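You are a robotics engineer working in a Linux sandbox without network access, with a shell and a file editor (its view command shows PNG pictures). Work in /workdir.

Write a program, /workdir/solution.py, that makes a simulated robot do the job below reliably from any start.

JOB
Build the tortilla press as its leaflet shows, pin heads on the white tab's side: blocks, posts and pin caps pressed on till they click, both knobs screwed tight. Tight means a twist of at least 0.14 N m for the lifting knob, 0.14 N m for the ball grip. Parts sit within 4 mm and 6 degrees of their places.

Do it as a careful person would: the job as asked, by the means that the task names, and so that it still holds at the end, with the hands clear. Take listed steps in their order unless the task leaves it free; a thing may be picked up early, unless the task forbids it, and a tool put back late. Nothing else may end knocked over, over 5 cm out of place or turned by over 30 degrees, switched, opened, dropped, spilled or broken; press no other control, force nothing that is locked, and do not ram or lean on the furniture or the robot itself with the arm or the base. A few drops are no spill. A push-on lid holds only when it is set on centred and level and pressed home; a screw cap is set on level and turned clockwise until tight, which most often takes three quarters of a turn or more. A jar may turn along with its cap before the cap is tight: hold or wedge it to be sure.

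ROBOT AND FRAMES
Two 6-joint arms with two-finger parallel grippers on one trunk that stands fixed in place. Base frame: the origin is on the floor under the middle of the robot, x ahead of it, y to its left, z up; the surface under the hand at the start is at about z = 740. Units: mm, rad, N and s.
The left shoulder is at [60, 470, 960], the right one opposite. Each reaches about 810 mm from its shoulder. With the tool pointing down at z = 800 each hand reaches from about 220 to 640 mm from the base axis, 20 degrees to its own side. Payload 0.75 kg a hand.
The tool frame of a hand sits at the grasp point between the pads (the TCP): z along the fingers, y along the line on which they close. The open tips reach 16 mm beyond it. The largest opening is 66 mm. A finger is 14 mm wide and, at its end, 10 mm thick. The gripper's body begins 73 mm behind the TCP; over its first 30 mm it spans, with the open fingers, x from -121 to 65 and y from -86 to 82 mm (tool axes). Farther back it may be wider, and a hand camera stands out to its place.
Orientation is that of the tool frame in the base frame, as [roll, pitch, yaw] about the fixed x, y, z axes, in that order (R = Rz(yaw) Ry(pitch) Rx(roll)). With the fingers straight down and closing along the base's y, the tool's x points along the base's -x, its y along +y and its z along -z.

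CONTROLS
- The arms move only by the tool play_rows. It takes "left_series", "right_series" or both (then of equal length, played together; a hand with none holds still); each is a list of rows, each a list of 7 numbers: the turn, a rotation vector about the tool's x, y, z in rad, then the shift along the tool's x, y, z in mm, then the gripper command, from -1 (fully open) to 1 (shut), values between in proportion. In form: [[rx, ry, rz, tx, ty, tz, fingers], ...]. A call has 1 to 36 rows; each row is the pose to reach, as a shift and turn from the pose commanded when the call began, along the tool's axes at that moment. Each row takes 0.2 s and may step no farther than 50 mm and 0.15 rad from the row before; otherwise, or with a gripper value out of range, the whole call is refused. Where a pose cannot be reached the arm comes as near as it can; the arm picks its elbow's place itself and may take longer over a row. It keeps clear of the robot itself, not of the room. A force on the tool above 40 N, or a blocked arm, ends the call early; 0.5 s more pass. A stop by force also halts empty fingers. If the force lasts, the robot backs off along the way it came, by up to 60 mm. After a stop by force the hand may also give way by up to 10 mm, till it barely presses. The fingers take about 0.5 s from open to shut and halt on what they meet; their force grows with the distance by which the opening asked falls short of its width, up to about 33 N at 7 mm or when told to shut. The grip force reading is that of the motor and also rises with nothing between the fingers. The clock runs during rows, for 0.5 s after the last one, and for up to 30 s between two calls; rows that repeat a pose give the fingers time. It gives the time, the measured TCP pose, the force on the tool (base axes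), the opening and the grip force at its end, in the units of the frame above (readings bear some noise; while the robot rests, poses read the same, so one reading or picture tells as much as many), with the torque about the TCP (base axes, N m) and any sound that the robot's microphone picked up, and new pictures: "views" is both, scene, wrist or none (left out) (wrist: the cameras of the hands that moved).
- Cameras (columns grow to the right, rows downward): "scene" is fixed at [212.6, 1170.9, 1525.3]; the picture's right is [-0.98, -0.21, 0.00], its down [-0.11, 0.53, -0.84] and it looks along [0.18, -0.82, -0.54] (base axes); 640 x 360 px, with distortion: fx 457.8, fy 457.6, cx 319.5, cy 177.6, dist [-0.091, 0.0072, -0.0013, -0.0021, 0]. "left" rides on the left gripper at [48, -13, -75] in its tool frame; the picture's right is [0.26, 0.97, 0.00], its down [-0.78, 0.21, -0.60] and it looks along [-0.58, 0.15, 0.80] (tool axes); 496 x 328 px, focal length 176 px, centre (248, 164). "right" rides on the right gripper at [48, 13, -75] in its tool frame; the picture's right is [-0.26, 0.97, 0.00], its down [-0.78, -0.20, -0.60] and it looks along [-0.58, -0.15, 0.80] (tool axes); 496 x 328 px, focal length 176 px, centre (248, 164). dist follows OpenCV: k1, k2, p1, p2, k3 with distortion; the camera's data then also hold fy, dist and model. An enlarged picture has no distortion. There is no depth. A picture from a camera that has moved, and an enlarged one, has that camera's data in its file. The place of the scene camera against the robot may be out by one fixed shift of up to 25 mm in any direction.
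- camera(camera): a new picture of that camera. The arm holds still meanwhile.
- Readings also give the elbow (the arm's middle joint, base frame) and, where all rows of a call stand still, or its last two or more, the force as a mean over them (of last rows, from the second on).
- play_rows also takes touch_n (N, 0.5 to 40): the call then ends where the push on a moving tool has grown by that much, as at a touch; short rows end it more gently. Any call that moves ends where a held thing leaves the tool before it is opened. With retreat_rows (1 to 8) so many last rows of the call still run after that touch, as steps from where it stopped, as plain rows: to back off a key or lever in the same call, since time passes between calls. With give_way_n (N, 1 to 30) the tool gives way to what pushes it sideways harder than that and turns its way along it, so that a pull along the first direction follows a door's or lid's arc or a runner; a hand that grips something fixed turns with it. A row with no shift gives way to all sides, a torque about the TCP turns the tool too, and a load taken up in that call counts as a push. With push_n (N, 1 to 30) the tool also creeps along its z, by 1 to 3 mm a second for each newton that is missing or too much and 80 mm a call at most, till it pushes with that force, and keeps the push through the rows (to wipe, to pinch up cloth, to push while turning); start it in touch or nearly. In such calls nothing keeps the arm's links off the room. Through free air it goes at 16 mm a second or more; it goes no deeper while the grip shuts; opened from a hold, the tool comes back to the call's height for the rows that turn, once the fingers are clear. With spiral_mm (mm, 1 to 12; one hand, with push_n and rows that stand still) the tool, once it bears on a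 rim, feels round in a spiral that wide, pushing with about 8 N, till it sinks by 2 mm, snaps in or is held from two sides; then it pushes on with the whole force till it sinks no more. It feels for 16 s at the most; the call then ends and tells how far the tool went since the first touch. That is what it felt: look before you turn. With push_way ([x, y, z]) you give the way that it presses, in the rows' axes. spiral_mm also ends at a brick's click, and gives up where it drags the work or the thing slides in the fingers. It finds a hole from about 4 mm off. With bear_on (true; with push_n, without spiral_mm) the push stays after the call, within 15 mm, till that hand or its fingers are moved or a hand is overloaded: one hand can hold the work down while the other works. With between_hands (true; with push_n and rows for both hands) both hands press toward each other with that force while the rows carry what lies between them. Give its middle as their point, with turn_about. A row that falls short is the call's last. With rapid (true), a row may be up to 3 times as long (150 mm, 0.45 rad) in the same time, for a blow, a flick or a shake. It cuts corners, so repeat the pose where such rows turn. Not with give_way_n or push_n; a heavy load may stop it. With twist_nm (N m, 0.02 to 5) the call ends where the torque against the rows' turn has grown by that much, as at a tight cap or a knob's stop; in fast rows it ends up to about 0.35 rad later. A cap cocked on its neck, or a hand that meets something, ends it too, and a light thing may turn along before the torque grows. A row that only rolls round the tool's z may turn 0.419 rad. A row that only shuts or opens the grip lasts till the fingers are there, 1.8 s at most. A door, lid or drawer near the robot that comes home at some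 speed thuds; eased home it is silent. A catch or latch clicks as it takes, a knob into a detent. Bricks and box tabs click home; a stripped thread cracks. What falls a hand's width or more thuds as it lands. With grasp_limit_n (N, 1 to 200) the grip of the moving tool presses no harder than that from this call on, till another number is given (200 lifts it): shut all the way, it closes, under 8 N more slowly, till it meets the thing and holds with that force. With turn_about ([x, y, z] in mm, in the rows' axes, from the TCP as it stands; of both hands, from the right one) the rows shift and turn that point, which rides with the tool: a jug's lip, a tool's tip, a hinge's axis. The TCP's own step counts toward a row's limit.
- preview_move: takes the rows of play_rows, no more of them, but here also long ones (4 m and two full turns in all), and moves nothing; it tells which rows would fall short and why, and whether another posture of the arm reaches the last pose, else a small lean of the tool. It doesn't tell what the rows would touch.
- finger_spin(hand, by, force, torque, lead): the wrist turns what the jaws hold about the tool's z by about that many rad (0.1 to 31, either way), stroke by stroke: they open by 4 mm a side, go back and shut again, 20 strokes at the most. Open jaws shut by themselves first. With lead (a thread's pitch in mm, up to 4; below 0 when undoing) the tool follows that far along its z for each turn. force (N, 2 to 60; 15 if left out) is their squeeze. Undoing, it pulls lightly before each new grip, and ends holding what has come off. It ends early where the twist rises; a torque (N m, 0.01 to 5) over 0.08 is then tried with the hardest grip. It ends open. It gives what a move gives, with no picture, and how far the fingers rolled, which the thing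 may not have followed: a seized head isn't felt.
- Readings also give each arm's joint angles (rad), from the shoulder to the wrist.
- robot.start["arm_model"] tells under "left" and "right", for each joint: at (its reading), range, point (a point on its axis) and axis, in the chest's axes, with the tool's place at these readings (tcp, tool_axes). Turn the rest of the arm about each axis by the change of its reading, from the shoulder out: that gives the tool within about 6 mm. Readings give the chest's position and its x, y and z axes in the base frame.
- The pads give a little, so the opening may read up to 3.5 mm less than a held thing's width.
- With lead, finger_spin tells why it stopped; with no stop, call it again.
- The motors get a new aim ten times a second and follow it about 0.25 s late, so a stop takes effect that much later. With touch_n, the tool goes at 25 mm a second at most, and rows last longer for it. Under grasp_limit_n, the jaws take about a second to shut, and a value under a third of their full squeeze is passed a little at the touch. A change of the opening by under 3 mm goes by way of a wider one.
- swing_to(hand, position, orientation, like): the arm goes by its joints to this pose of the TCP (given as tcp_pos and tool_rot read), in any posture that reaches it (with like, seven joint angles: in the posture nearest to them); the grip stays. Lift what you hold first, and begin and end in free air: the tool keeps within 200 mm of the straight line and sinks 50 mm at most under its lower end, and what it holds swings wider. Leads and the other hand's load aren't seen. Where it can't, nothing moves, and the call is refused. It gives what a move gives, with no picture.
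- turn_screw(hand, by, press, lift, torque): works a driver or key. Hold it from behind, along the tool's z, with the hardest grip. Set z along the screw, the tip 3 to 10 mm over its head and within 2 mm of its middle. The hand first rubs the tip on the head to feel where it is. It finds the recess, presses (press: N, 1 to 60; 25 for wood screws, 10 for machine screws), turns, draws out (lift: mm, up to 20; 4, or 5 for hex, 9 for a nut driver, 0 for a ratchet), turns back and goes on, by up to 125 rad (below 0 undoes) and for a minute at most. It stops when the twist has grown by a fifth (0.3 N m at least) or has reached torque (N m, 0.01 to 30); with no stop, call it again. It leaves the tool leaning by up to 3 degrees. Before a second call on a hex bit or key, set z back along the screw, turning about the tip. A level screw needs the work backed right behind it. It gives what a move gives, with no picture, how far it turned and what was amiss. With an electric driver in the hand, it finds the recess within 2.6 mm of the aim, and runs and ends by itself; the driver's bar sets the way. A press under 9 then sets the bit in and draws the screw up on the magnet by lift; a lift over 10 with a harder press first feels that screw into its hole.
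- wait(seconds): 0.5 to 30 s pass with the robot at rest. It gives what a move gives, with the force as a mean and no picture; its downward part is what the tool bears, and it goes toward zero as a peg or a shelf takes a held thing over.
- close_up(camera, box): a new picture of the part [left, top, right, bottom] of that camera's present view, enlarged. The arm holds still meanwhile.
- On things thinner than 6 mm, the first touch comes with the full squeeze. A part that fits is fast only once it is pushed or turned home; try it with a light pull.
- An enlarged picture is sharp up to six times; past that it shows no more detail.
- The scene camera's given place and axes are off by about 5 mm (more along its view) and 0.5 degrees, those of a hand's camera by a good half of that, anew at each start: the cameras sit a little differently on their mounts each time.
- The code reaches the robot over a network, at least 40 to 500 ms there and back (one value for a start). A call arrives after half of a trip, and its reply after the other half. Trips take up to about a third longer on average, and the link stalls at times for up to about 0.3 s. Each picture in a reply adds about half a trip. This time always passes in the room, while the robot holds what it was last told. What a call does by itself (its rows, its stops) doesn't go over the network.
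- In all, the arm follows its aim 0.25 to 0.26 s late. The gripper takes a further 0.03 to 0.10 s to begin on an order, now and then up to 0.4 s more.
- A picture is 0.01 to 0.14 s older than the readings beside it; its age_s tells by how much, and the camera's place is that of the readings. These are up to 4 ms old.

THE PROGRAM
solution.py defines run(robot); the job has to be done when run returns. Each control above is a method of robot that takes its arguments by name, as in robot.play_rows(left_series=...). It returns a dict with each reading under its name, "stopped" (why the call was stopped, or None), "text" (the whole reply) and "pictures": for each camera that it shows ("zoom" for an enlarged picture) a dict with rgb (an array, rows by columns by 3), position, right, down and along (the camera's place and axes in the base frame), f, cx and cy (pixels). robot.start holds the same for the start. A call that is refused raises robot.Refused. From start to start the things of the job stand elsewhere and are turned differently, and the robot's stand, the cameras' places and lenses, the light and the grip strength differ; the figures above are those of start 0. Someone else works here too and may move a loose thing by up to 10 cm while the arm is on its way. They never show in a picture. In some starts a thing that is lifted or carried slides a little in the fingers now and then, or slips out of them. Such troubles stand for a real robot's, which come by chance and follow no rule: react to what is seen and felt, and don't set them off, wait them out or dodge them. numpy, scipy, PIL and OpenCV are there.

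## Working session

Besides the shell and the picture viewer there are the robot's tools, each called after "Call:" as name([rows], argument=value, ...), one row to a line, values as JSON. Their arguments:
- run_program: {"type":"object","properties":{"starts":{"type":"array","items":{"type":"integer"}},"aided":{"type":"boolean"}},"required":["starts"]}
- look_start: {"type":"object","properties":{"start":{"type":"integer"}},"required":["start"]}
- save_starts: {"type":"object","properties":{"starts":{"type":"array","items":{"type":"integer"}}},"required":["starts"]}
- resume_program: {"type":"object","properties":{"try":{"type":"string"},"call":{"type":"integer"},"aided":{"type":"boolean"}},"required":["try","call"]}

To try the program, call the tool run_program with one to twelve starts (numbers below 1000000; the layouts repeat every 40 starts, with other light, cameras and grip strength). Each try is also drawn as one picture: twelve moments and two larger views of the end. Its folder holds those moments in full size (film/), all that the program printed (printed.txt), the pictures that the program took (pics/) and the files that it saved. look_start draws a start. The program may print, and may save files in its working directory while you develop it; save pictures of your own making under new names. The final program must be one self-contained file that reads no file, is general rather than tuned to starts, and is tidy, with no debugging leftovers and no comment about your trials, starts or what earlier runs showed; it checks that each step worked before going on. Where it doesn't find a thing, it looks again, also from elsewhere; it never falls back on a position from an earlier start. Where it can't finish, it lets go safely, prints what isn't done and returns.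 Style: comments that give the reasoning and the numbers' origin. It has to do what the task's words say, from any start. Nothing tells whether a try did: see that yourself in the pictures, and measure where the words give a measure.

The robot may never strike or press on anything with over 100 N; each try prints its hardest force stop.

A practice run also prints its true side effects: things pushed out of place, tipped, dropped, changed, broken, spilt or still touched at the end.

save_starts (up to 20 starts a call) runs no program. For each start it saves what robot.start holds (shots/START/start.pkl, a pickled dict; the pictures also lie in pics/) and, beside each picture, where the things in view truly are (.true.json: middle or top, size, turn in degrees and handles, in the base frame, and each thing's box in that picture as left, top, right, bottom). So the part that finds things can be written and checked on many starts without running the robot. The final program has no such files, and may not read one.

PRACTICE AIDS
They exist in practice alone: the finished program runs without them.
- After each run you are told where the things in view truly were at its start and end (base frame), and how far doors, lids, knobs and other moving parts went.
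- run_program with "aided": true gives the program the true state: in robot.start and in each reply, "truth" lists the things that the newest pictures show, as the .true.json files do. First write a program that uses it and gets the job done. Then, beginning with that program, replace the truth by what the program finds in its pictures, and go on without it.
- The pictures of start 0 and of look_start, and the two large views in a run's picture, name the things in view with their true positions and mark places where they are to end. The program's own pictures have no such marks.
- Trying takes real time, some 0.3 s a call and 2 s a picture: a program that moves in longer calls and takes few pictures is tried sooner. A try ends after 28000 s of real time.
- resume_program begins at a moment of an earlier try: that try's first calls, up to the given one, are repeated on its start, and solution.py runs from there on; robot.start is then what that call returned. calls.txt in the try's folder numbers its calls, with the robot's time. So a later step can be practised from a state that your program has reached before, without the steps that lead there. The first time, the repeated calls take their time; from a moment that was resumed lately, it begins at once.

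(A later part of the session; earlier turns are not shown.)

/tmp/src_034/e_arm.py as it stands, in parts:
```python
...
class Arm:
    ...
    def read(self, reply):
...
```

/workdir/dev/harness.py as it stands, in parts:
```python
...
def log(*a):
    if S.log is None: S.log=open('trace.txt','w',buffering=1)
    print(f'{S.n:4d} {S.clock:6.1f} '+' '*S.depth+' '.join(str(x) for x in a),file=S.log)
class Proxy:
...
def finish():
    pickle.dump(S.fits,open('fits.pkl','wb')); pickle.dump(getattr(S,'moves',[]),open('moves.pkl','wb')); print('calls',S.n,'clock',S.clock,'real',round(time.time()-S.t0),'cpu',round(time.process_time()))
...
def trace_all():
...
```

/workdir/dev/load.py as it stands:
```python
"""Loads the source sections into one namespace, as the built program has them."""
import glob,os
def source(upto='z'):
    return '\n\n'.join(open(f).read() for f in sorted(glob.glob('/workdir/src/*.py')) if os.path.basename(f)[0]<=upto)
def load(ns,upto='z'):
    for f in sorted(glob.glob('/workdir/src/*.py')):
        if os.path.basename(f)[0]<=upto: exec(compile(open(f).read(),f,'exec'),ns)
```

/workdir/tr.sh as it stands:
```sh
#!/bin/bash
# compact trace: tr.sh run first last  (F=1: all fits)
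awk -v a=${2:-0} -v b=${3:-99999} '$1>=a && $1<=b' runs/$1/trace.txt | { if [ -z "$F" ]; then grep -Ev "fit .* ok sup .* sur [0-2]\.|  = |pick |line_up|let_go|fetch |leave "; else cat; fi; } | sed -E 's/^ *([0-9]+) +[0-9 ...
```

```bash
cd /workdir; sed -n 305,410p src/h_skills.py; cat src/f_world.py
```

```text
    def centre(self, part, take, slide):
        """Brings the fingers down where they would hold the plate or the lever if it lay straight.
        Shut lightly, they swing it there. Then they slide it along the press by so many mm."""
        arm, grip, base, seat = take.arm, take.grip, part.holder, HINGED[part.kind].seat
        along, across, _ = apply(inv(seat) @ part.place.value, grip.pose[:3, 3]) - grip.pose[:3, 3]
        self.come_down(arm, base, seat @ shift(along) @ grip.pose, min(grip.opening + 2 * abs(across), OPEN), grip.width)
        arm.set_fingers(0, grasp_limit_n=12)
        if abs(arm.gap - grip.width) > 4:
            raise Trouble(f"the fingers missed the {part.kind}", lost=part)
        if slide:
            arm.creep(moved(arm.pose, slide * base.pose[:3, 0]), np.sign(slide) * base.pose[:3, 0])
        arm.set_fingers(arm.gap + 10, grasp_limit_n=200)
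        self.inspect(arm, part, seat @ shift(along + slide))

    def reach(self, prod, host, way, alone=True):
        """Brings the shut fingers to 11 mm before the place where a prod bears on a part of the
        host. Gives the poses of the tool for so many mm past that touch."""
        arm, tool = prod.arm, inv(host.pose) @ prod.pose @ prod.grip.pose

        def past(distance):
            return host.pose @ moved(tool, distance * way)

        arm.opening = 0.0
        self.go(arm, moved(past(-12), 30 * Z), alone)
        self.see_work(arm, host)
        arm.close_in(past(-12), host.pose[:3, :3] @ way, 3.0)
        self.see_work(arm, host)
        arm.close_in(past(-11), host.pose[:3, :3] @ way, 1.5)
        return past

    def slide(self, base, prods, way):
        """Takes the press through some poses on the table, squeezed by its ends between both hands."""
        arms, tools = [prod.arm for prod in prods], [prod.grip.pose for prod in prods]
        inwards = [-np.sign(tool[0, 3]) * X for tool in tools]
        for prod, inward in zip(prods, inwards):
            self.reach(prod, base, inward, alone=prod is prods[0])

        def play(poses, pasts, squeezes, motion=np.zeros(6)):
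            """Each hand leans towards the other, so that the squeeze doesn't turn the press. The arms
            give way by up to 3.5 mm for each N, so each also leans by its half of the table's drag."""
            moves, drag = {}, DRAG * motion / (np.linalg.norm(motion * [1, 1, 1, 0, 0, 110]) + 1e-9)
            force = drag[:3] @ poses[-1][:3, :3]
            torque = drag[5] * 110 ** 2 - np.cross(sum(tools)[:3, 3] / 2, force)[2]
            for arm, tool, other, inward in zip(arms, tools, tools[::-1], inwards):
                span = (other - tool)[:3, 3] * [1, 1, 0]
                half = force / 2 + np.cross(span, Z) * torque / (span @ span)
                path = [arm.solve(pose @ moved(tool, past * inward)) for pose, past in zip(poses, pasts)]
                forces = [pose[:3, :3] @ (squeeze * unit(span) + half) for pose, squeeze in zip(poses, squeezes)]
                aims = arm.commands(path, forces)
                moves[arm] = [between(arm.command, aims[0], share) for share in (1 / 3, 2 / 3)] + aims
            self.world.link.play(moves)

        def feel():
            """The press is where the hands are. Tells by how much they are too near each other, or too far."""
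            own, there = (np.array([pose[:2, 3] for pose in pair]) for pair in (tools, [arm.pose for arm in arms]))
            R = rot((np.arctan2(*(own[1] - own[0])) - np.arctan2(*(there[1] - there[0]))) * Z)
            base.place.value = frame(R, np.r_[there.mean(0) - R[:2, :2] @ own.mean(0), base.pose[2, 3]])
            return abs(np.linalg.norm(there[1] - there[0]) - np.linalg.norm(own[1] - own[0]))

        try:
            play(10 * [base.pose], (-8, -6, -4, -3, -2, -1, 0, 0, 0, 0), 5 * (0,) + (2, 4, 7, SQUEEZE, SQUEEZE))
            # The faces are where the hands have met them.
            tools = [moved(tool, inward * ((inv(base.pose) @ arm.pose - tool)[:3, 3] @ inward))
                     for arm, tool, inward in zip(arms, tools, inwards)]
            start, lead, most = base.pose, np.zeros(3), np.array([15, 15, 8])
            for goal in way[[12, -1]]:
                # Legs of 40 mm at the most, at the hands too. The aim leads by what the press has trailed.
                motion = difference(start, goal)
                legs = int((np.linalg.norm(motion[:3]) + 130 * abs(motion[5])) / 40) + 1
                for poses in np.split(np.array([between(start, goal, share) for share in np.linspace(0, 1, 8 * legs + 1)[1:]]), legs):
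                    play([slid(pose, lead) for pose in poses], 8 * [0], 8 * [SQUEEZE], motion)
                    if feel() > 12:
                        raise Trouble("the press has slipped from between the hands")
                    lead = np.clip(lead + 0.6 * difference(base.pose, poses[-1])[[0, 1, 5]] / (1, 1, DEG), -most, most)
                start = goal
        finally:
            feel()
            base.loosen([4, 4, 0], [0, 0, 2])
            tools = [inv(base.pose) @ arm.pose for arm in arms]
            play(7 * [base.pose], (0, 0, 0, -3, -7, -11, -12), (6, 3, 0, 0, 0, 0, 0))
        for arm in arms:
            self.rise(arm, 90)

    def screw(self, part):
        """Turns a knob that stands on its stud clockwise till it is tight, stroke by stroke. Most of
        the way it runs under a light grip. But pads that go on round a knob that is down roll it out
        sideways, hard enough to tear the posts off. So the last radian goes in small steps."""
        take, half = self.planner.stroke(part)
        arm, width, thread = take.arm, take.grip.width, 2 * np.pi * THREADS[part.kind]
        hold = self.straddle(part, take)
        axis, middle, first = (part.pose @ hold)[:3, 3], arm.command, min(part.turned, thread)

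        def roll(opening, squeeze, angle, step):
            """The first row lasts till the fingers are there."""
            arm.opening, start = opening, own_difference(middle, arm.command)[5]
            angles = np.linspace(start, angle, int(abs(angle - start) / step) + 2)
            arm.play([middle @ turn(a * Z) for a in (start, *angles, angle)], grasp_limit_n=squeeze)
            if not opening and abs(arm.gap - width) > 4:
                raise Trouble(f"the fingers missed the {part.kind}", lost=part)

        def tighten():
            """One stroke with the hardest grip. The twist rises by 0.1 N m in 0.15 rad once the knob is down."""
            angle, twists = -half, [0.0]
            while angle < half:
                step = 0.03 if twists[-1] > 0.11 else 0.07
                angle, part.turned = angle + step, part.turned + step
# ----------------------------------------------------------------------------------------------
# The room: what is in the way, and what the cameras see of it
# ----------------------------------------------------------------------------------------------
FOREARM_SHAPE = Shape([box((-35, 35), (-35, 35), (-30, FOREARM))], margin=5)


def gap_between(shape, pose, others, enough):
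    """The clearance between a shape and others, or enough."""
    points = apply(pose, shape.skin)
    low, high = points.min(0), points.max(0)
    for other, other_pose in others:
        middle = apply(other_pose, other.middle)
        if enough > 0 and np.linalg.norm(middle - middle.clip(low, high)) < other.reach + enough:
            enough = other.distance(apply(inv(other_pose), points), enough)
            enough = shape.distance(apply(inv(pose) @ other_pose, other.skin), enough)
    return enough


def nearest(shape, pose, others, enough):
    """The same, with the table among the others."""
    return gap_between(shape, pose, others, min(enough, (shape.skin @ pose[2, :3]).min() + pose[2, 3] - TABLE))


def least_support(thing):
    """True fits have a support of 0.62 and more, false ones up to 0.57. A pin's long, bright shank
    shows its edges less well, but on the press only its ends are seen."""
    return 0.35 if thing.kind in PIN_LENGTH and thing.root.kind != "base" else 0.58


class World:
    def __init__(self, robot):
        self.link, self.belief, self.things = Link(robot), Belief(), []
        self.corner = np.full(2, np.inf)   # of the table, nearest and farthest right, once it has been seen
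        self.arms = self.link.arms = [Arm(self.link, self.belief, self.corner, side, robot.start) for side in ("left", "right")]

    def other(self, arm):
        return self.arms[arm is self.arms[0]]

    def all(self, kind):
        return [thing for thing in self.things if thing.kind == kind]

    # Moving about
    def obstacles(self, arm=None, skip=()):
        found = [(thing.shape, thing.pose) for thing in self.things if thing not in skip and not (arm and thing is arm.load)]
        if arm:
            other = self.other(arm)
            posture = other.true_posture(other.q)
            found += [(hand(round(other.gap)), other.pose), (FOREARM_SHAPE, frame(posture.fore, posture.elbow))]
        return found

    def tops(self, skip, margin):
        """A function that tells how high the things within a margin of points stand. Beyond the
        table's edges, and by the leaflet and the next kit, nothing can be put down."""
        image = np.full((330, 200), TABLE, np.float32)
        pieces = [apply(pose, piece.corners) for shape, pose in self.obstacles(skip=skip) for piece in shape.pieces]
        for corners in sorted(pieces, key=lambda corners: corners[:, 2].max()):
            outline = cv2.convexHull(np.round((corners[:, :2] - (100, -500)) / 4).astype(np.int32))
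            cv2.fillConvexPoly(image, outline, float(corners[:, 2].max()))
        image = cv2.dilate(image, cv2.getStructuringElement(cv2.MORPH_ELLIPSE, (margin // 2 + 1,) * 2))

        def tops(points, edges=True):
            cells = np.round((points[..., :2] - (100, -500)) / 4).astype(int).clip(0, (199, 329))
            off = edges & ((points[..., :2] < self.corner + margin + 5) | (points[..., :2] > self.corner + (385, 755))).any(-1)
            return np.where(off, np.inf, image[cells[..., 1], cells[..., 0]])

        return tops

    def distances(self, things):
        """A function that tells how far points lie from these things, seen from above; negative inside."""
        image = np.ones((660, 400), np.uint8)
        for thing in things:
            outline = cv2.convexHull(np.round((apply(thing.pose, thing.shape.corners)[:, :2] - (100, -500)) / 2).astype(np.int32))
            cv2.fillConvexPoly(image, outline, 0)
        image = 2 * (cv2.distanceTransform(image, cv2.DIST_L2, 5) - cv2.distanceTransform(1 - image, cv2.DIST_L2, 5)).clip(-99, 99)

        def distances(points):
            cells = np.round((points[..., :2] - (100, -500)) / 2).astype(int).clip(0, (399, 659))
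            return image[cells[..., 1], cells[..., 0]]

        return distances

    def clearance(self, arm, tools, enough, skip=()):
        """How near the hand and its load come to anything in these poses, or enough."""
        if not arm.has_room(np.array(tools), 10).all():
            return 0.0
        obstacles = self.obstacles(arm, skip)
        for tool in tools:
            enough = nearest(hand(round(max(arm.gap, arm.opening))), tool, obstacles, enough)
            if arm.load:
                enough = nearest(arm.load.shape, tool @ arm.load.place.value, obstacles, enough)
        return enough

    def travel(self, arm, goal):
        """Up, across by the joints, and down; no higher than is needed to pass 20 mm clear of
        everything, so that a part that slips has no long fall."""
        start = arm.pose
        lowest = min(start[2, 3], goal[2, 3])
        for height in np.arange(lowest, max(lowest + 1, TABLE + 300), 20):
            first, last = arm.raised(start, height), arm.raised(goal, height)
            a, b = arm.solve(first), arm.solve(last)
            coarse = [arm.pose_at(q) for q in np.linspace(a, b, 9)]
            steps = np.array([difference(*pair) for pair in zip(coarse, coarse[1:])]).reshape(8, 2, 3)
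            count = int(8 * (np.linalg.norm(steps, axis=2) / [44, 0.135]).max()) + 1
            if self.clearance(arm, [arm.pose_at(q) for q in np.linspace(a, b, 2 * count + 1)], 20) >= 20:
                break
        path = [arm.q] + ([] if first is start else arm.line(first, 200, ease=False))
        path += list(np.linspace(a, b, count + 1)[1:])
        path += [] if last is goal else arm.line(goal, 200, ease=False, start=last)
        # Shorter steps at the end, so that the arm doesn't swing past the goal.
        arm.follow(path[1:-1] + [path[-2] + share * (path[-1] - path[-2]) for share in (0.6, 0.9, 1.0)])
        arm.take_stock()

    def park(self, arm):
        goal = frame(DOWN, (330, 440 * arm.sign, TABLE + 270))
        if np.linalg.norm(arm.pose[:3, 3] - goal[:3, 3]) > 50:
            self.travel(arm, goal)

    # Seeing
    def blockers(self, arm, thing):
        back = inv(arm.eye)
        others = self.obstacles(arm, [thing])
        if arm.load not in (None, thing):
            others.append((arm.load.shape, arm.load.pose))
        return [(fingers(round(arm.gap)), inv(arm.mount.value))] + [(shape, back @ pose) for shape, pose in others]

    def expect(self, arm, thing):
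        """Where a thing should show in the camera's frame, the rates, and how sure that is. Its edges
        show within 0.15 mm of where they are, or 0.5 mm on steel, and its distance within 0.6 %."""
        guess, rates = relative(arm.known_eye(), thing.known())
        blur, sight = 0.5 if thing.kind in PIN_LENGTH else 0.15, np.r_[inv(guess)[:3, 3] - thing.shape.middle, 0, 0, 0]
        own = spread_of(blur / 2, blur / thing.shape.reach / DEG) + 0.006 ** 2 * np.outer(sight, sight)
        return guess, rates, self.belief.spread(rates) + own

    def frame_up(self, arm, thing, start=None):
        """A picture of what can be seen of a thing."""
        guess, _, spread = self.expect(arm, thing)
        if start is not None:
            guess, spread = inv(arm.eye) @ start, spread_of(1, 1)
        outline = Outline(arm.lens, thing.shape, guess, self.blockers(arm, thing), spacing=2)
        points = apply(arm.eye @ guess, outline.points if len(outline.points) > 3 else thing.shape.corners)
        return arm.shoot(points, 4 + 2.5 * np.sqrt(np.trace(spread[:3, :3]) / 2))

    def see(self, arm, thing, start=None):
        """Finds a thing near where it is expected, or near a start, and learns from it."""
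        picture = self.frame_up(arm, thing, start)
        guess, rates, spread = self.expect(arm, thing)
        fitting = functools.partial(Fit, [picture], thing.shape, guess, spread, self.blockers(arm, thing))
        # Stronger edges nearby can draw a wide search off, most of all from the dark plate on the dark
        # base. So narrow searches are made too.
        starts = [guess]
        if thing.kind in HINGED and isinstance(thing.holder, Thing):
            starts = [guess @ swung(thing.kind, degrees) for degrees in np.arange(-4.5, 5, 1.5)]
        elif thing.kind == "ball" and thing is arm.load and arm.fitting:
            # Only its neck shows how it has rolled between the pads.
            starts += [guess @ shift(z=BALL) @ turn(tilt) @ shift(z=-BALL) for tilt in (*ring(9 * DEG, 6), *ring(18 * DEG, 9))]
        fits = [fitting(start if start is None else inv(arm.eye) @ start)] + [fitting(pose, near=True) for pose in starts]
        fit = max(fits, key=lambda fit: fit.merit)
        found = fit.support >= least_support(thing) and fit.surprise < 5.5
        if found:
            self.belief.settle(rates, spread, own_difference(guess, fit.pose), fit.spread)
        return found

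    def best_of(self, arm, thing, shape, picture, guesses, riders=(), unlikely=()):
        """Of several (pose in the room, spread) guesses for a thing, the one that fits best: its
        index and its fit. A few edges fit anywhere, so they count for less. Riders only hide it.
        A guess whose index is among the unlikely has to fit clearly better than the others."""
        back, blockers = inv(arm.eye), self.blockers(arm, thing)
        fits = [Fit([picture], shape, back @ pose, spread,
                    blockers + [(part.shape, back @ pose @ inv(thing.pose) @ part.pose) for part in riders])
                for pose, spread in guesses]
        for fit in fits:
            fit.support *= min(fit.count / 40, 1) * (fit.surprise < 5.5)
        return max(enumerate(fits), key=lambda entry: entry[1].merit * (0.88 if entry[0] in unlikely else 1))

    def reverses(self, arm, thing):
        """But for its holes, a block or post looks the same end for end. If they show that it lies the
        other way round than was thought, this takes note and says so."""
        flip = shift(*2 * thing.shape.middle) @ turn(np.pi * X)
        guesses = [(pose, spread_of(0.5, 1)) for pose in (thing.pose, thing.pose @ flip)]
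        flipped, _ = self.best_of(arm, thing, thing.shape, self.frame_up(arm, thing), guesses, unlikely=[1])
        if flipped:
            thing.place.follow(thing.place.value @ flip, carry(flip) @ thing.place.rates)
        return flipped

    def in_sight(self, arm, thing):
        """How many mm of a thing's edges the camera should see."""
        outline = Outline(arm.lens, thing.shape, self.expect(arm, thing)[0], self.blockers(arm, thing), most=2000)
        return np.sum(4 / outline.scale)

    def find_fingers(self, arm):
        """The fingertips in the picture tell how the camera sits on the hand."""
        shape = fingers(round(arm.gap))
        picture = arm.shoot(apply(arm.pose, [(0, side * (arm.gap / 2 + 8), 8) for side in (1, -1)]), 12)
        guess, rates = relative(arm.known_eye(), arm.known())
        spread = self.belief.spread(rates) + spread_of(0.3, 0.1)
        fit = Fit([picture], shape, guess, spread)
        if fit.support > 0.6:
            self.belief.settle(rates, spread, own_difference(guess, fit.pose), fit.spread)
        return fit.support > 0.6

    def overlook(self, target, distance, arms, heading=0.0):
        """Brings a camera to where it has a point in the open band above the fingers, and gives its
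        arm. If it can, it looks from the robot's side, or from so many degrees round from there."""
        views = []
        for arm, yaw, lean in itertools.product(arms, range(-180, 180, 20), (0, 10, 20, 32, 44, -12, -24)):
            R = rot((heading + yaw) * DEG * Z) @ DOWN @ rot(-lean * DEG * Y)
            sight = np.array([-np.sin(13 * DEG), 0, np.cos(13 * DEG)])
            tool = frame(R, target - R @ (arm.mount.value[:3, 3] + distance * sight))
            views.append((arm.effort(tool) + abs(yaw) / 60 + (lean / 30) ** 2, arm, tool))
        for cost, arm, tool in sorted(views, key=lambda view: view[0]):
            if np.isfinite(cost) and nearest(hand(OPEN), tool, self.obstacles(), 25) >= 25:
                self.park(self.other(arm))
                arm.opening = OPEN
                self.travel(arm, tool)
                return arm
        return None
```

```bash
cd /workdir; cat > dev/header.txt <<'EOF'
"""Builds the tortilla press with two soft arms and the cameras on their hands.

The steps, in the leaflet's order:
  1. find the base and all parts          6. screw the lifting knob tight
  2. press on two blocks and two posts    7. lay the lever between the posts
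  3. lay the disc in                      8. push the short pin in from the tab's side
  4. lay the plate on                     9. press a cap onto each pin
  5. push the long pin in, tab's side    10. screw the ball grip tight

The fits have about 1 mm of play, but the hands truly lie several mm and degrees from where they are
read. So each part is a model whose edges are fitted to close pictures, and one filter keeps the poses
of the parts together with the errors of the arms and cameras. A part is always lined up by pictures
that show both it and its seat. Each step is checked by a click, a twist or a picture; one that fails
frees the hands, looks for whatever has moved, and is tried again.
"""
EOF
cat > dev/build.py <<'EOF'
"""python3 dev/build.py final|dev : writes solution.py"""
import sys; sys.path.insert(0,'/workdir/dev')
import load
DRIVER='''import sys; sys.path.insert(0,'/workdir/dev')
from harness import *
import prog
def run(robot):
    trace_all()
    try: prog.run(Proxy(robot))
    except BaseException: log(traceback.format_exc()); raise
    finally: finish()
'''
final=open('/workdir/dev/header.txt').read()+load.source()
open('/workdir/final.py','w').write(final)
open('/workdir/solution.py','w').write(final if sys.argv[1]=='final' else DRIVER)
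EOF
python3 dev/build.py final; python3 -c "import solution"; python3 -m pyflakes solution.py 2>&1 | head; grep -n 'TROUBLE\|heard: pop\|, pop\|SLIDE\|pinch\|#### step' runs/034_start4/trace.txt | cut -c1-260
```

```text
python3.13: No module named pyflakes
1:   0    0.0 #### step survey
79:  64   55.0 #### step upright 0
108:  86   90.2 #### step upright 1
137: 109  130.2 #### step upright 2
190: 148  197.9 #### step upright 3
242: 189  272.4 #### step disc
272: 213  312.5 #### step plate
317: 257  385.5 #### step pin plate
458: 257  385.5  SLIDE to [372.4 205. ] 93.2 via [402.4 165. ] [('left', array([128., -47.,  23.]), array([-0.12,  0.21, -0.97]), np.float64(0.1)), ('right', array([-128.,    0.,   23.]), array([ 0.47, -0.  , -0.88]), np.float64(0.2))]
498: 272  429.2    > play_rows {} heard: pop, pop
504: 273  431.8 #### TROUBLE Trouble('the press has slipped from between the hands') slide:377 < slide_press:428 < pin:291
587: 310  493.5 #### step pin plate
696: 389  625.8    > play_rows {} heard: pop
771: 429  699.9 #### step pin plate
799: 443  727.4 #### step knob knob plate
1000: 601 1035.2 #### step lever
1036: 630 1080.8 #### step pin lever
1153: 709 1211.1 #### step cap
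1299: 709 1211.1  SLIDE to [358.   18.1] 91.6 via [358.  178.1] [('left', array([128., -59.,  23.]), array([-0.21,  0.12, -0.97]), np.float64(0.1)), ('right', array([-129.,  -58.,   23.]), array([ 0.67, -0.  , -0.74]), np.float64(0.7))]
1406: 734 1284.8 #### TROUBLE Trouble('the base is not where it was') see_work:221 < review:114 < slide_press:429 < cap:442
1439: 748 1297.3 #### step pin lever
1471: 764 1325.8 #### step cap
1627: 777 1352.4  SLIDE to [358.3  26.3] 93.1 via [353.3  26.3] [('left', array([128., -60.,  23.]), array([-0.12,  0.21, -0.97]), np.float64(0.1)), ('right', array([-128.,  -60.,   23.]), array([ 0.12,  0.21, -0.97]), np.float64(0.1))]
1699: 801 1408.7 #### step cap
1747: 835 1476.3 #### TROUBLE Trouble('no hand can push the long pin') prod:191 < cap:451
1781: 852 1499.2 #### step cap
1808: 868 1528.0 #### TROUBLE Trouble('no hand can push the long pin') prod:191 < cap:451
1842: 885 1550.9 #### step cap
1883: 911 1598.6 pinch  Fitting left function 4
1896: 918 1613.9 #### step cap
1940: 947 1667.3 pinch  Fitting left function 5
1947: 950 1674.8    > play_rows {} heard: pop
1967: 956 1687.6 #### TROUBLE Trouble('the arm was stopped: stopped in row 7 (right hand): the arm was blocked; the commanded pose is now the measured one') play:372 < pinch:479 < cap:456
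2056: 992 1742.8 #### step cap
2092:1008 1777.1 #### TROUBLE Trouble('no hand can push the short pin') prod:191 < cap:451
2132:1024 1801.7 #### step cap
2188:1051 1850.7 pinch  Fitting left function 5
2204:1057 1863.7 #### step knob ball lever
2615:1229 2187.1 #### step finish
```

```bash
cd /workdir; W=250 ./tr.sh 034_start4 257 311 | grep -v ' plan '; echo ......; W=250 ./tr.sh 034_start4 709 750 | grep -v ' plan '
```

```text
257 left plate hole [1.6 0.7] tail [1.6 1.8] TRUE hole [0.8 2] tail [0.8 2]
257 #### step pin plate
257 slide_press (Placing)
257 slide base8 (Placing)
257 SLIDE to [372.4 205] 93.2 via [402.4 165] [('left',array([128.,-47.,23]),array([-0.12,0.21,-0.97]),np.float64(0.1)),('right',array([-128.,0.,23]),array([0.47,-0 ,-0.88]),np.float64(0.2))]
257 reach Hold base8 [-1 -0 -0] alone=True
257 travel left [471.9 267.1 794.6]
261 close_in left [471.8 267.6 764.4] None 4.1/0.6/0.5 1.2/0.5/0.5 [0.3 -0.5 1.2] F [-5.9 3.1 2.9]
263 close_in left [471.9 266.4 764.3] None 1.2/0.5/0.5 [0.6 -0.4 1] F [-7.1 2.5 2.6]
263 reach Hold base8 [1 0 0] alone=False
263 travel right [440.3 -14.5 795.3]
266 close_in right [440.3 -14.6 765.2] None 1.1/-0.4/0.4 [-0.4 -0.4 -1] F [-3.3 -4.4 3]
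268 close_in right [440.2 -13.7 765.3] None 0.7/-0.3/0.1 [0.3 -0.3 0.6] F [-4.9 -4.3 3.1]
269 truth plate [428,114,783] 94.0 0 [764,802]
269 both [('left',array([-9.4,14.8,0.2]),array([472 ,253.6,764.7])),('right',array([-9.8,-20.3,1.5]),array([447.7,-2.9,769.9]))]
270 truth base [411,150,756] 92.0 0 [740,772]
270 truth disc [427,150,770] 92.0 0 [759,781]
270 truth plate [411,135,783] 93.0 0 [764,802]
270 truth block [444,59,775] -88.0 0 [762,788]
270 truth block [384,57,775] -88.0 0 [762,788]
270 truth post [388,241,795] -88.0 0 [762,827]
270 truth post [426,242,795] -87.0 0 [762,827]
270 both [('left',array([11.2,4.1,-4.6]),array([456.1,273.7,763])),('right',array([-8.4,-24.2,2.6]),array([429.7,17.5,769.8]))]
271 truth base [397,169,756] 92.0 0 [740,772]
271 truth disc [413,170,770] 92.0 0 [759,781]
271 truth plate [398,154,783] 92.0 0 [764,802]
271 truth block [430,78,775] -88.0 0 [762,788]
271 truth block [370,76,775] -88.0 0 [762,788]
271 truth post [375,260,795] -88.0 0 [762,827]
271 truth post [413,262,795] -87.0 0 [762,827]
271 both [('left',array([11.3,4.7,-7.5]),array([441.3,293.1,762.5])),('right',array([-8.2,-22.9,3.2]),array([414.2,36.8,772.5]))]
272 truth base [384,182,756] 92.0 0 [740,772]
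272 truth disc [401,182,770] 92.0 0 [759,781]
272 truth plate [385,169,786] 92.0 2 [763,809]
272 truth block [418,91,775] -88.0 0 [762,788]
272 truth block [358,88,775] -88.0 0 [762,788]
272 truth post [361,274,795] -88.0 1 [762,828]
272 truth post [399,275,795] -88.0 0 [762,827]
272 > play_rows {} heard: pop,pop
272 both [('left',array([11.7,0.4,-6.4]),array([425.2,306.5,762.9])),('right',array([-5.7,-15.6,3]),array([383.7,70.4,779.5]))]
273 truth plate [385,169,783] 92.0 0 [764,802]
273 truth post [361,273,795] -88.0 0 [762,827]
273 both [('left',array([8.2,-3.3,-5.9]),array([424.2,318.4,762])),('right',array([9.4,12 ,-5.4]),array([383.1,59.9,779.3]))]
273 !! Trouble('the press has slipped from between the hands') 
273 #### TROUBLE Trouble('the press has slipped from between the hands') slide:377 < slide_press:428 < pin:291
273 recover 
273 withdraw left
274 glide left [424.2 318.4 822] left [-0.5 -0.7 1.6] F [0.7 -0.7 -5.3] 
274 withdraw right
275 glide right [383.4 59.5 839.7] left [-1.2 0.4 -0.1] F [1.9 3.4 -5.1] 
275 search fallen=True
275 review 
275 overlook [380.86 189.62 787.43] 240 (left right)
275 travel right [330 -440 1010]
276 travel left [374.9 201.6 946.8]
278 fit base FAIL sup 0.52 sur 5.0 det 0.08 n 167 d [-10 -10.7 1.4] [-0.8 0.8 2.8]
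279 fit base FAIL sup 0.52 sur 4.1 det 0.07 n 161 d [-10.2 -10.7 1.4] [-0.7 0.7 2.8]
280 fit base FAIL sup 0.53 sur 2.9 det 0.09 n 142 d [-10.4 -10.6 1.4] [-0.6 0.5 2.8]
280 !! Trouble('the base is not where it was') 
280 !! Trouble('the base is not where it was') 
280 recover 
280 withdraw left
280 withdraw right
280 look_again base8
280 overlook [380.86 189.62 757.43] 266.71 (left right) 0
280 travel left [368.9 201.6 942.8]
282 search fallen=True
282 review 
282 overlook [389.39 178.33 787.48] 240 (left right)
282 travel left [383.4 190.3 946.8]
285 reviewed plate hole [2.6 0.8] tail [2.6 -1.5] TRUE hole [2.7 -0.5] tail [2.7 -0.5] base [389.6 178.8] 92.1
285 press_again 
285 review 
285 overlook [389.61 178.86 787.43] 240 (left right)
285 travel left [383.6 190.8 946.8]
288 reviewed plate hole [2.5 1] tail [2.4 -1.4] TRUE hole [2.7 -0.5] tail [2.7 -0.5] base [389.2 179] 92.1
289 reach Hold base8 [-0 -0 -1]
289 travel left [405.1 272.4 883.4]
292 close_in left [404.9 271.7 854] None 1.5/-0.8/0.2 [1.2 0.8 0.8] F [0 -0.8 2.7]
294 close_in left [405 271.3 853.1] None 0.3/-0.7/0.5 [-0.3 -0 0.7] F [0.4 -0.3 3]
295 truth post [399,274,795] -88.0 0 [762,827]
295 > play_rows {} heard: snap
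295 glide left [404.9 271.3 838.1] left [0.2 0.2 -4.5] F [-1.4 0.9 15.9] 
296 glide left [404.7 271.1 892.6] left [-0.6 0.2 -0.8] F [1.1 -0.2 -5.3] 
296 review 
296 overlook [388.86 178.58 787.55] 240 (left right)
296 travel left [383 190.7 946.9]
299 reviewed plate hole [2.6 0.9] tail [2.6 -1.2] TRUE hole [2.7 -0.5] tail [2.7 -0.5] base [389.1 178.7] 92.0
300 reach Hold base8 [-0 -0 -1]
300 travel left [367.2 270.2 884.2]
303 close_in left [367 270.2 854] None 0.8/0.2/0.2 [0.8 -0.1 -0.2] F [0.6 -0.5 3.2]
305 close_in left [366.9 270.2 853] None 0.2/0.1/0.2 [-0.1 0.2 -0.1] F [0.9 -0.9 3.3]
306 truth plate [385,168,783] 92.0 0 [764,802]
306 > play_rows {} heard: snap
306 glide left [366.9 270.1 838] left [0.1 -0.1 -5.4] F [-4.3 2.2 17.3] 
307 glide left [366.8 270.2 893.4] left [-0 -0.1 -0.5] F [0.4 -1.2 -5.1] 
307 review 
307 overlook [388.95 178.61 814.28] 240 (left right)
307 travel left [383.2 190.7 973.7]
310 reviewed plate hole [2.4 0.5] tail [2.4 -1.5] TRUE hole [1.7 -0.5] tail [1.7 -0.5] base [389.4 178.2] 92.0
310 #### step pin plate
310 slide_press (Placing)
310 slide base8 (Placing)
310 straighten plate 5 1.60
310 centre plate9 Hold -2.42
310 travel left [389.7 179 858.9]
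......
709 reviewed plate hole [1.4 0.3] tail [1.4 -0.1] TRUE hole [0.7 0.5] tail [0.7 0.5] lever hole [0 0.9] tail [0 0.5] TRUE hole [0.4 0.3] tail [0.4 0.3] base [388 178.1] 91.6
709 #### step cap
709 straighten plate 3.50
709 straighten lever 4.50
709 slide_press (Capping Capping Placing)
709 slide base8 (Capping Capping Placing)
709 SLIDE to [358 18.1] 91.6 via [358 178.1] [('left',array([128.,-59.,23]),array([-0.21,0.12,-0.97]),np.float64(0.1)),('right',array([-129.,-58.,23]),array([0.67,-0 ,-0.74]),np.float64(0.7))]
709 reach Hold base8 [-1 -0 -0] alone=True
709 travel left [443.6 319.9 793.8]
712 close_in left [443.6 319.9 763.9] None 0.9/0.3/0.2 [0.2 -0.3 0.9] F [-7.1 1.2 3.3]
714 close_in left [443.7 318.9 763.9] None 0.8/0.8/0.7 [0.7 -0.7 0.4] F [-6.7 1.2 3.3]
714 reach Hold base8 [1 0 0] alone=False
714 travel right [450 38.7 794.8]
717 close_in right [449.2 38.4 764.7] None 0.4/0.1/0.1 [-0.2 0.1 -0.3] F [-8.7 -8.7 3.5]
719 close_in right [449.1 39.3 764.7] None 0.4/-0.1/0.2 [0.1 -0.1 -0.4] F [-7.2 -6.6 2.9]
720 both [('left',array([-8.9,11.7,1.4]),array([444.2,305.7,763.5])),('right',array([-6.5,-19.4,1]),array([453.2,48.3,766.4]))]
721 truth base [368,183,756] 97.0 0 [740,772]
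721 truth disc [385,185,770] 97.0 0 [759,781]
721 truth plate [370,169,783] 97.0 0 [764,802]
721 truth lever [370,174,818] 98.0 0 [802,834]
721 truth long pin [381,93,772] -83.0 90 [762,783]
721 truth short pin [359,275,811] -81.0 90 [801,822]
721 truth block [408,96,775] -83.0 0 [762,788]
721 truth block [349,88,775] -83.0 0 [762,788]
721 truth post [338,272,795] -84.0 0 [762,827]
721 truth post [375,277,795] -83.0 0 [762,827]
721 truth knob [415,231,792] 123.0 0 [782,802]
721 both [('left',array([11.7,9.1,-6.7]),array([417.3,311.5,763.8])),('right',array([13.1,-0.2,-6.8]),array([415.6,51.4,764.7]))]
722 truth base [356,145,756] 93.0 0 [740,772]
722 truth disc [374,146,770] 93.0 0 [759,781]
722 truth plate [358,131,783] 93.0 0 [764,802]
722 truth lever [359,136,818] 94.0 0 [802,834]
722 truth long pin [363,54,772] -87.0 90 [762,783]
722 truth short pin [355,238,811] -86.0 90 [801,822]
722 truth block [391,55,775] -87.0 0 [762,788]
722 truth block [331,52,775] -87.0 0 [762,788]
722 truth post [333,236,795] -88.0 0 [762,827]
722 truth post [371,238,795] -88.0 0 [762,827]
722 truth knob [407,190,792] 119.0 0 [782,802]
722 both [('left',array([-6.9,16.4,-1.7]),array([413.9,269.8,764.5])),('right',array([10.9,0.6,-7]),array([428.7,12.4,766.9]))]
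723 truth base [354,121,756] 90.0 0 [740,772]
723 truth disc [372,121,770] 90.0 0 [759,781]
723 truth plate [354,107,783] 90.0 0 [764,802]
723 truth lever [358,112,818] 92.0 0 [802,834]
723 truth long pin [356,30,772] -90.0 90 [762,783]
723 truth short pin [359,214,811] -90.0 90 [801,822]
723 truth block [383,29,775] -90.0 0 [762,788]
723 truth block [323,29,775] -90.0 0 [762,788]
723 truth post [335,213,795] -91.0 0 [762,827]
723 truth post [373,213,795] -91.0 0 [762,827]
723 truth knob [407,163,792] 116.0 0 [782,802]
723 both [('left',array([-6.3,18 ,0.6]),array([416.8,242.9,765.2])),('right',array([10.2,0.9,-6.8]),array([420.4,-15.2,767.4]))]
724 truth base [351,92,756] 88.0 0 [740,772]
724 truth disc [369,91,770] 88.0 0 [759,781]
724 truth plate [351,78,783] 88.0 0 [764,802]
724 truth lever [356,83,818] 91.0 0 [802,834]
724 truth long pin [350,1,772] -92.0 90 [762,783]
724 truth short pin [361,185,811] -92.0 90 [801,822]
724 truth block [377,-1,775] -92.0 0 [762,788]
724 truth block [317,1,775] -92.0 0 [762,788]
724 truth post [335,185,795] -93.0 0 [762,827]
724 truth post [373,183,795] -93.0 0 [762,827]
724 truth knob [405,132,792] 114.0 0 [782,802]
724 both [('left',array([-3.2,17.7,1.8]),array([417.6,211.4,766.1])),('right',array([7.2,-0.5,-6.2]),array([420.5,-46.7,767.5]))]
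725 truth base [345,60,756] 86.0 0 [740,772]
725 truth disc [363,59,770] 85.0 0 [759,781]
725 truth plate [345,46,783] 85.0 0 [764,802]
725 truth lever [350,51,818] 89.0 0 [802,834]
725 truth long pin [341,-31,772] -94.0 90 [762,783]
725 truth short pin [359,152,811] -94.0 90 [801,822]
725 truth block [368,-34,775] -94.0 0 [762,788]
725 truth block [308,-29,775] -94.0 0 [762,788]
725 truth post [333,153,795] -95.0 0 [762,827]
725 truth post [371,150,795] -95.0 0 [762,827]
725 truth knob [401,98,792] 112.0 0 [782,802]
725 both [('left',array([-6 ,18.9,-1]),array([415.5,176.9,767])),('right',array([7.4,-1.4,-7.3]),array([418.4,-78.8,766.8]))]
726 truth base [345,32,756] 84.0 0 [740,772]
726 truth disc [363,30,770] 84.0 0 [759,781]
726 truth plate [344,18,783] 84.0 0 [764,802]
726 truth lever [349,22,818] 87.0 0 [802,834]
726 truth long pin [337,-59,772] -96.0 90 [762,783]
726 truth short pin [363,124,811] -96.0 90 [801,822]
726 truth block [364,-63,775] -96.0 0 [762,788]
726 truth block [305,-56,775] -96.0 0 [762,788]
726 truth post [336,126,795] -97.0 0 [762,827]
726 truth post [373,122,795] -97.0 0 [762,827]
726 truth knob [402,68,792] 110.0 0 [782,802]
726 both [('left',array([-5.7,19.9,1.4]),array([417.8,146.9,768.3])),('right',array([6.2,-1.4,-6.1]),array([415.2,-108.3,766.4]))]
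727 truth disc [363,29,770] 83.0 0 [759,781]
727 truth plate [344,17,783] 83.0 0 [764,802]
727 truth short pin [364,123,811] -96.0 90 [801,822]
727 truth post [336,125,795] -97.0 0 [762,827]
727 truth post [374,121,795] -97.0 0 [762,827]
727 truth knob [402,67,792] 110.0 0 [782,802]
727 both [('left',array([8.5,-6 ,-4.6]),array([418.8,157.5,770.1])),('right',array([6.9,5.1,-7.2]),array([414.9,-119.2,765.6]))]
728 glide left [418.8 157.5 860.1] left [-1.1 0.5 -0.8] F [0.8 -0.9 -5.5] 
729 glide right [414.8 -119.4 856.1] left [2 2.6 4.7] F [-0.2 -0.2 -5] 
729 review 
729 overlook [357.89 22.11 814.25] 240 (left right)
729 travel right [330 -440 1010]
730 travel left [352.1 34.1 973.5]
732 fit base FAIL sup 0.36 sur 2.6 det 0.41 n 386 d [7.5 1.2 0] [0.5 -0.2 -1.7]
733 fit base FAIL sup 0.36 sur 1.8 det 0.40 n 378 d [7.4 1 0.2] [0.4 -0 -1.7]
734 fit base FAIL sup 0.37 sur 1.5 det 0.40 n 340 d [7.8 0.9 -0.2] [0.4 -0.1 -1.7]
734 !! Trouble('the base is not where it was') 
734 !! Trouble('the base is not where it was') 
734 #### TROUBLE Trouble('the base is not where it was') see_work:221 < review:114 < slide_press:429 < cap:442
734 recover 
734 withdraw left
734 withdraw right
734 look_again base8
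734 overlook [357.89 22.11 784.25] 272.08 (left right) 0
734 travel left [344.9 34.1 974.8]
736 fit base FAIL sup 0.39 sur 1.5 det 0.40 n 332 d [7.6 1.5 -0.8] [0.7 -0.3 -1.9]
736 lose base8
736 search fallen=True
736 overlook (357.89 22.11 740.00) 260 (left right) 0
736 travel left [347.6 34.1 918.8]
741 fit base best 0/2 sup 0.84 sur 2.3 det 0.77 n 334 d [4.7 1 1.2] [0.5 0.4 -3.4]
742 FOUND base [349.2 28.1 784.5] [349 27.9 742.1] yaw 83.2
742 review 
742 overlook [349.19 28.06 814.52] 240 (left right)
742 travel left [343.4 40.1 973.8]
746 gap_at_head left long pin19
747 gap_at_head left short pin20
748 reviewed plate hole [1.7 -1.1] tail [1.7 -1.9] TRUE hole [0.7 0.8] tail [0.7 -1.9] lever hole [1 0.1] tail [1.3 -11.2] TRUE hole [0.7 0.3] tail [1 -10.3] base [349.5 28] 83.3
748 #### step pin lever
748 push_home short pin20
748 reach Hold base8 [0 1 0]
748 travel left [429.4 111.6 852.3]
```

```bash
cd /workdir; W=280 ./tr.sh 034_start4 801 837 | grep -v ' plan '; echo ......; W=280 ./tr.sh 034_start4 885 960 | grep -v ' plan '
```

```text
801 reviewed plate hole [1.7 -1] tail [1.7 -1.9] TRUE hole [1.7 1.1] tail [1.7 -1.6] lever hole [0.9 -1] tail [0.9 1.4] TRUE hole [0.4 -1.3] tail [0.4 2.3] base [365.1 28.7] 92.4
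801 #### step cap
801 straighten plate 3.50
801 straighten lever 4.50
801 slide_press (Capping Capping Placing)
801 grasp cap21 Hold
801 travel left [330 440 1010]
802 travel right [492.4 -124.7 826.3]
806 close_in right [492.6 -125.2 790.1] None 0.9/1.6/0.4 [-0.9 0.1 -1.6] F [0.4 -0.2 2.6]
808 close_in right [492.7 -125.2 790.1] None 0.5/0.2/0.4 [-0.4 -0.1 -0.2] F [0.1 -0.1 3.1]
809 glide right [492.7 -125.2 771.1] left [0.1 0.1 -0.5] F [0.9 0.4 4.3] 
810 truth cap [490,-121,757] 84.0 88 [749,766]
810 fingers right 0 gap 14.5
811 glide right [492.7 -125.3 801.3] left [1.5 1.7 3.4] F [3.5 3.7 -5.7] 
812 set_down right [520.7 -211.9 748]
812 travel right [522.8 -218 787.2]
815 close_in right [522.8 -218 770.2] None 2.8/-2.5/0.4 [2.2 1.7 2.5] F [-7.1 -5.3 2.9]
816 glide right [522.8 -218 761.2] left [-1 -0.6 -1.2] F [-9.2 -7.3 3.4] 
817 truth cap [523,-213,748] 19.0 90 [738,758]
817 fingers right 26.5 gap 27.1
818 glide right [524.3 -216.9 817.4] left [-1.3 -0.3 -0.2] F [1.7 2 -5.3] 
819 grasp cap21 Hold
819 travel right [529 -226.8 816.5]
822 close_in right [528.6 -226.3 780.3] None 1.1/1.1/0.5 [-1.1 -0.2 -1.1] F [-8.8 -1.7 2.7]
825 close_in right [528.6 -226 780.2] None 1.2/1.2/0.5 0.4/-0.3/0.2 [0.3 0.3 0.3] F [-8.5 -2.1 2.8]
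826 glide right [528.6 -226 761.2] left [0.3 0.3 -0.6] F [-10.3 -2.8 4.2] 
827 truth cap [524,-212,748] 18.0 90 [739,758]
827 fingers right 0 gap 14.6
828 glide right [529.4 -225.7 791.8] left [-1.1 0.1 0.2] F [11.5 3.6 -5.6] 
829 travel right [298 -66 812.7]
833 close_in right [297.4 -66.5 788.1] None 1.3/1.2/0.5 [1.1 0.6 1.2] F [-2.6 -6.2 3.3]
835 #### TROUBLE Trouble('no hand can push the long pin') prod:191 < cap:451
835 recover 
835 withdraw left
835 withdraw right
836 glide right [294.6 -66.7 786] left [-1.9 0.1 0.3] F [-1.9 -4.7 2.8] miss [-0.5 2.7 14.6] turn [0.2 0.5 -0.1]
837 glide right [296.5 -66.8 810.7] left [-0 -0.9 -0.2] F [1 1.5 -5.5] 
......
885 reviewed plate hole [1.7 -1] tail [1.7 -1.9] TRUE hole [1.7 1.1] tail [1.7 -1.6] lever hole [0.8 -0.9] tail [0.8 1.4] TRUE hole [0.4 -1.3] tail [0.4 2.3] base [364.9 28.5] 92.4
885 #### step cap
885 straighten plate 3.50
885 straighten lever 4.50
885 slide_press (Capping Capping Placing)
885 slide base8 (Capping Capping Placing)
885 grasp cap21 Hold
885 travel left [330 440 1010]
886 travel right [313.8 -143.8 817]
889 close_in right [313.4 -143.9 780.9] None 0.8/0.0/0.2 [-0 0.8 -0] F [-2.4 -5.8 3.5]
891 close_in right [313.5 -143.9 780.9] None 0.6/0.2/0.3 [-0.4 -0.5 -0.2] F [-2.2 -5 3.6]
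892 glide right [313.5 -143.9 761.9] left [-0.2 -0.4 0.3] F [-2.3 -4.3 3.5] 
893 truth cap [317,-137,748] -90.0 90 [738,758]
893 fingers right 0 gap 14.6
894 glide right [314.2 -141.4 791.8] left [0.5 -1.1 -0.3] F [-0.4 -0.8 -5.9] 
895 travel right [300.6 -69.6 812.2]
899 close_in right [300.3 -69.7 787] None 0.7/-0.2/0.3 [-0.2 -0.4 -0.6] F [-2.7 -5.1 2.9]
901 reach Hold base8 [0 1 0] alone=False
901 travel left [440.1 -56.2 816.7]
904 close_in left [439.5 -56.1 786.8] None 2.2/-0.1/0.5 [0 0.9 -2] F [12 -14.1 -4.7]
906 close_in left [438.5 -56.1 786.7] None 0.4/-0.0/0.1 [0 0.4 0.1] F [12.1 -13.6 -4.5]
907 glide left [430 -56.4 786.8] left [-0.2 0.3 -0.5] F [12.4 -13.5 -3.8] 
907 enter Fitting 5 (1.60 1.60)
908 close_in right [304.7 -69.5 787] None 0.3/-0.0/0.2 [-0 -0.3 -0] F [-3.5 -5.4 2.7]
909 truth long pin [368,-59,772] -87.0 90 [762,783]
909 glide right [312.7 -69.2 787] left [0.9 0.1 0] F [-2.9 -5.2 2.5] miss [-0 0.1 2.4] turn [0.4 -0.1 -0.1]
911 pinch Fitting left function 4
912 truth long pin [365,-59,773] -87.0 89 [761,785]
912 both [('right',array([-4.69,-5.33,1.59]),array([314.7,-68.8,787.4])),('left',array([3.92,-1.57,1.33]),array([426.9,-58.3,788.4]))] miss [0.4 -0.2 -0.5] turn [0.3 -0 -0]
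913 truth base [359,32,756] 93.0 0 [740,772]
913 > play_rows {} heard: snap
913 both [('right',array([-4.59,-1.96,1.99]),array([315.6,-68.4,787.3])),('left',array([-0.46,3.2 ,-0.16]),array([426.6,-58.1,788.4]))] miss [0.8 -0 -1.5] turn [0.1 -0.1 -0.2]
914 both [('right',array([-0.47,-0.02,-1.46]),array([315.5,-68.3,787.5])),('left',array([0.07,0.94,0.5]),array([426.7,-58 ,788.4]))] miss [0.9 -0.1 -1.4] turn [0 0.3 -0.3]
915 truth long pin [365,-59,772] -87.0 90 [762,783]
915 truth cap [317,-61,772] -87.0 90 [761,783]
915 fingers right 20.6 gap 20.5
916 glide left [441.7 -55.9 786.7] left [1.4 1.1 -1.4] F [-10.4 10.8 1.5] 
917 glide left [440.3 -56.9 838.1] left [-0.1 0.3 -0.6] F [1.6 -2.3 -5] 
918 glide right [316.1 -68.4 837.8] left [-1.8 -0.1 -2.2] F [2 5.4 -4.5] 
918 #### step cap
918 straighten plate 3.50
918 straighten lever 4.50
918 slide_press (Capping Placing)
918 slide base8 (Capping Placing)
918 grasp cap22 Hold
918 travel left [330 440 1010]
919 travel right [494.8 -159 826]
923 close_in right [494.4 -159.7 789.9] None 2.2/1.9/1.4 [-1.2 -1.8 -1.9] F [-3.9 -2.4 1.1]
925 close_in right [494.5 -159.8 789.7] None 0.5/1.7/0.5 [-0.2 -0.4 -1.7] F [0 0.4 3]
926 glide right [494.5 -159.8 770.7] left [0.3 0.2 0.6] F [0.5 0.1 2.3] 
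927 truth cap [486,-156,757] 82.0 87 [748,767]
927 truth rest [492,-105,748] -97.0 0 [740,757]
927 fingers right 0 gap 15.1
928 truth rest [492,-106,748] -97.0 0 [740,757]
928 glide right [494.4 -160.4 799.9] left [0.2 0.1 1.7] F [1.2 0.9 -5.6] 
929 travel right [304.9 114.7 849]
933 close_in right [304.2 113.7 824] None 0.4/-1.1/0.3 [-1.1 0.2 0.3] F [-5.5 -14.1 1.8]
935 reach Hold base8 [0 1 0] alone=False
935 travel left [425.8 124 854.5]
938 close_in left [425.9 124.3 824.4] None 0.8/-0.2/0.4 [0.2 -0.7 0.5] F [12 -8 -2.8]
940 close_in left [424.9 124.3 824.4] None 0.8/0.8/0.2 [-0.8 -0.6 0.5] F [10.5 -7.2 -4.1]
941 glide left [416.5 124 824.4] left [0.4 0.4 0.1] F [11.5 -7.6 -3.4] 
941 enter Fitting 5 (1.60 1.60)
944 close_in right [308.4 113.9 823.9] None 1.1/-0.2/0.3 1.2/0.2/0.1 0.5/-0.1/0.2 [-0.1 0.5 0.2] F [-5 -12.5 -0.5]
945 truth short pin [358,124,812] -85.0 89 [801,823]
945 glide right [316.3 114.3 823.9] left [1.7 -0.2 0.3] F [-4 -10.7 1.7] miss [0.2 0.4 3.2] turn [-0.1 -0.1 0]
947 pinch Fitting left function 5
948 truth short pin [357,124,812] -85.0 88 [800,824]
948 both [('right',array([-2.37,-2.44,1.42]),array([317.3,114.2,824])),('left',array([7.63,-3.21,1.91]),array([414.8,123.3,824.4]))] miss [0 0 0.3] turn [0.3 0.2 0]
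949 both [('right',array([-6.72,-11.37,0.5]),array([317.7,114.3,824])),('left',array([7.79,-3.92,-1.15]),array([414.3,123.6,824.3]))] miss [0.1 0 -0.2] turn [0.3 0.3 -0.1]
950 truth lever [359,22,818] 93.0 0 [802,834]
950 truth short pin [356,124,813] -84.0 89 [802,824]
950 truth post [373,125,795] -86.0 1 [762,828]
950 > play_rows {} heard: pop
950 both [('right',array([-9.08,-14.15,0.28]),array([317.7,114.7,823.9])),('left',array([-1.97,4.96,1.28]),array([413 ,124.4,825.4]))] miss [0.5 0.2 -0.2] turn [0.2 0.1 -0.1]
951 truth short pin [356,125,812] -84.0 88 [801,824]
951 truth post [374,126,795] -86.0 1 [762,828]
951 both [('right',array([-3.95,4.87,1.43]),array([318.4,116 ,824])),('left',array([2.24,3.18,2.41]),array([413.1,124.8,824.7]))] miss [1.8 0.4 -0.9] turn [0 0.4 -0.5]
952 truth short pin [356,125,812] -84.0 89 [801,823]
952 truth post [374,125,795] -86.0 1 [762,828]
952 both [('right',array([-7.7 ,2.66,0.18]),array([318.3,115.4,822.7])),('left',array([7.61,0.77,1.85]),array([412.4,124.5,824.7]))] miss [0.9 1.4 -0.9] turn [-0.1 0.2 -0.3]
953 both [('right',array([-13.62,-1.2 ,0.03]),array([318.4,115.6,823])),('left',array([6.55,4.79,2.67]),array([412 ,124.7,824.7]))] miss [1.2 1.2 -0.9] turn [-0 0.1 -0.3]
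954 truth short pin [355,125,812] -84.0 89 [801,823]
954 truth post [373,126,795] -86.0 2 [762,828]
954 > play_rows {} stops so far: 1 | stopped in row 7 (right hand): the arm was blocked; the commanded pose is now the measured one
954 !! Trouble('the arm was stopped: stopped in row 7 (right hand): the arm was blocked; the commanded pose is now the measured one') 
955 truth short pin [357,125,812] -87.0 90 [802,823]
955 truth post [375,125,796] -86.0 0 [763,828]
955 > play_rows {} stops so far: 1
955 glide left [427.9 124.5 824.4] left [1.1 1.5 0.1] F [-8.7 5.7 2.4] 
956 truth short pin [357,125,813] -87.0 90 [802,823]
956 > play_rows {} stops so far: 1
956 glide left [426.8 123 874.3] left [0.5 0.4 -0.3] F [1 -1.2 -4.9] 
956 #### TROUBLE Trouble('the arm was stopped: stopped in row 7 (right hand): the arm was blocked; the commanded pose is now the measured one') play:372 < pinch:479 < cap:456
956 recover 
956 withdraw left
957 > play_rows {} stops so far: 1
957 glide left [426.3 122.6 934.6] left [0.4 -0.1 -0.1] F [1.2 -1.9 -4.7] 
957 withdraw right
958 truth short pin [357,124,812] -86.0 90 [802,823]
958 > play_rows {} stops so far: 1
958 glide right [300.9 115.6 823.6] left [-1.2 0.5 2.4] F [6.1 17.5 -2.8] miss [0.9 3.1 15.3] turn [-0.1 0.1 -0.2]
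959 > play_rows {} stops so far: 1
959 glide right [302.1 115.2 846.2] left [-1 0.6 3.9] F [0.3 0.9 -5.3] 
960 set_down right [391.9 -139.6 752.4]
960 travel left [330 440 1010]
```

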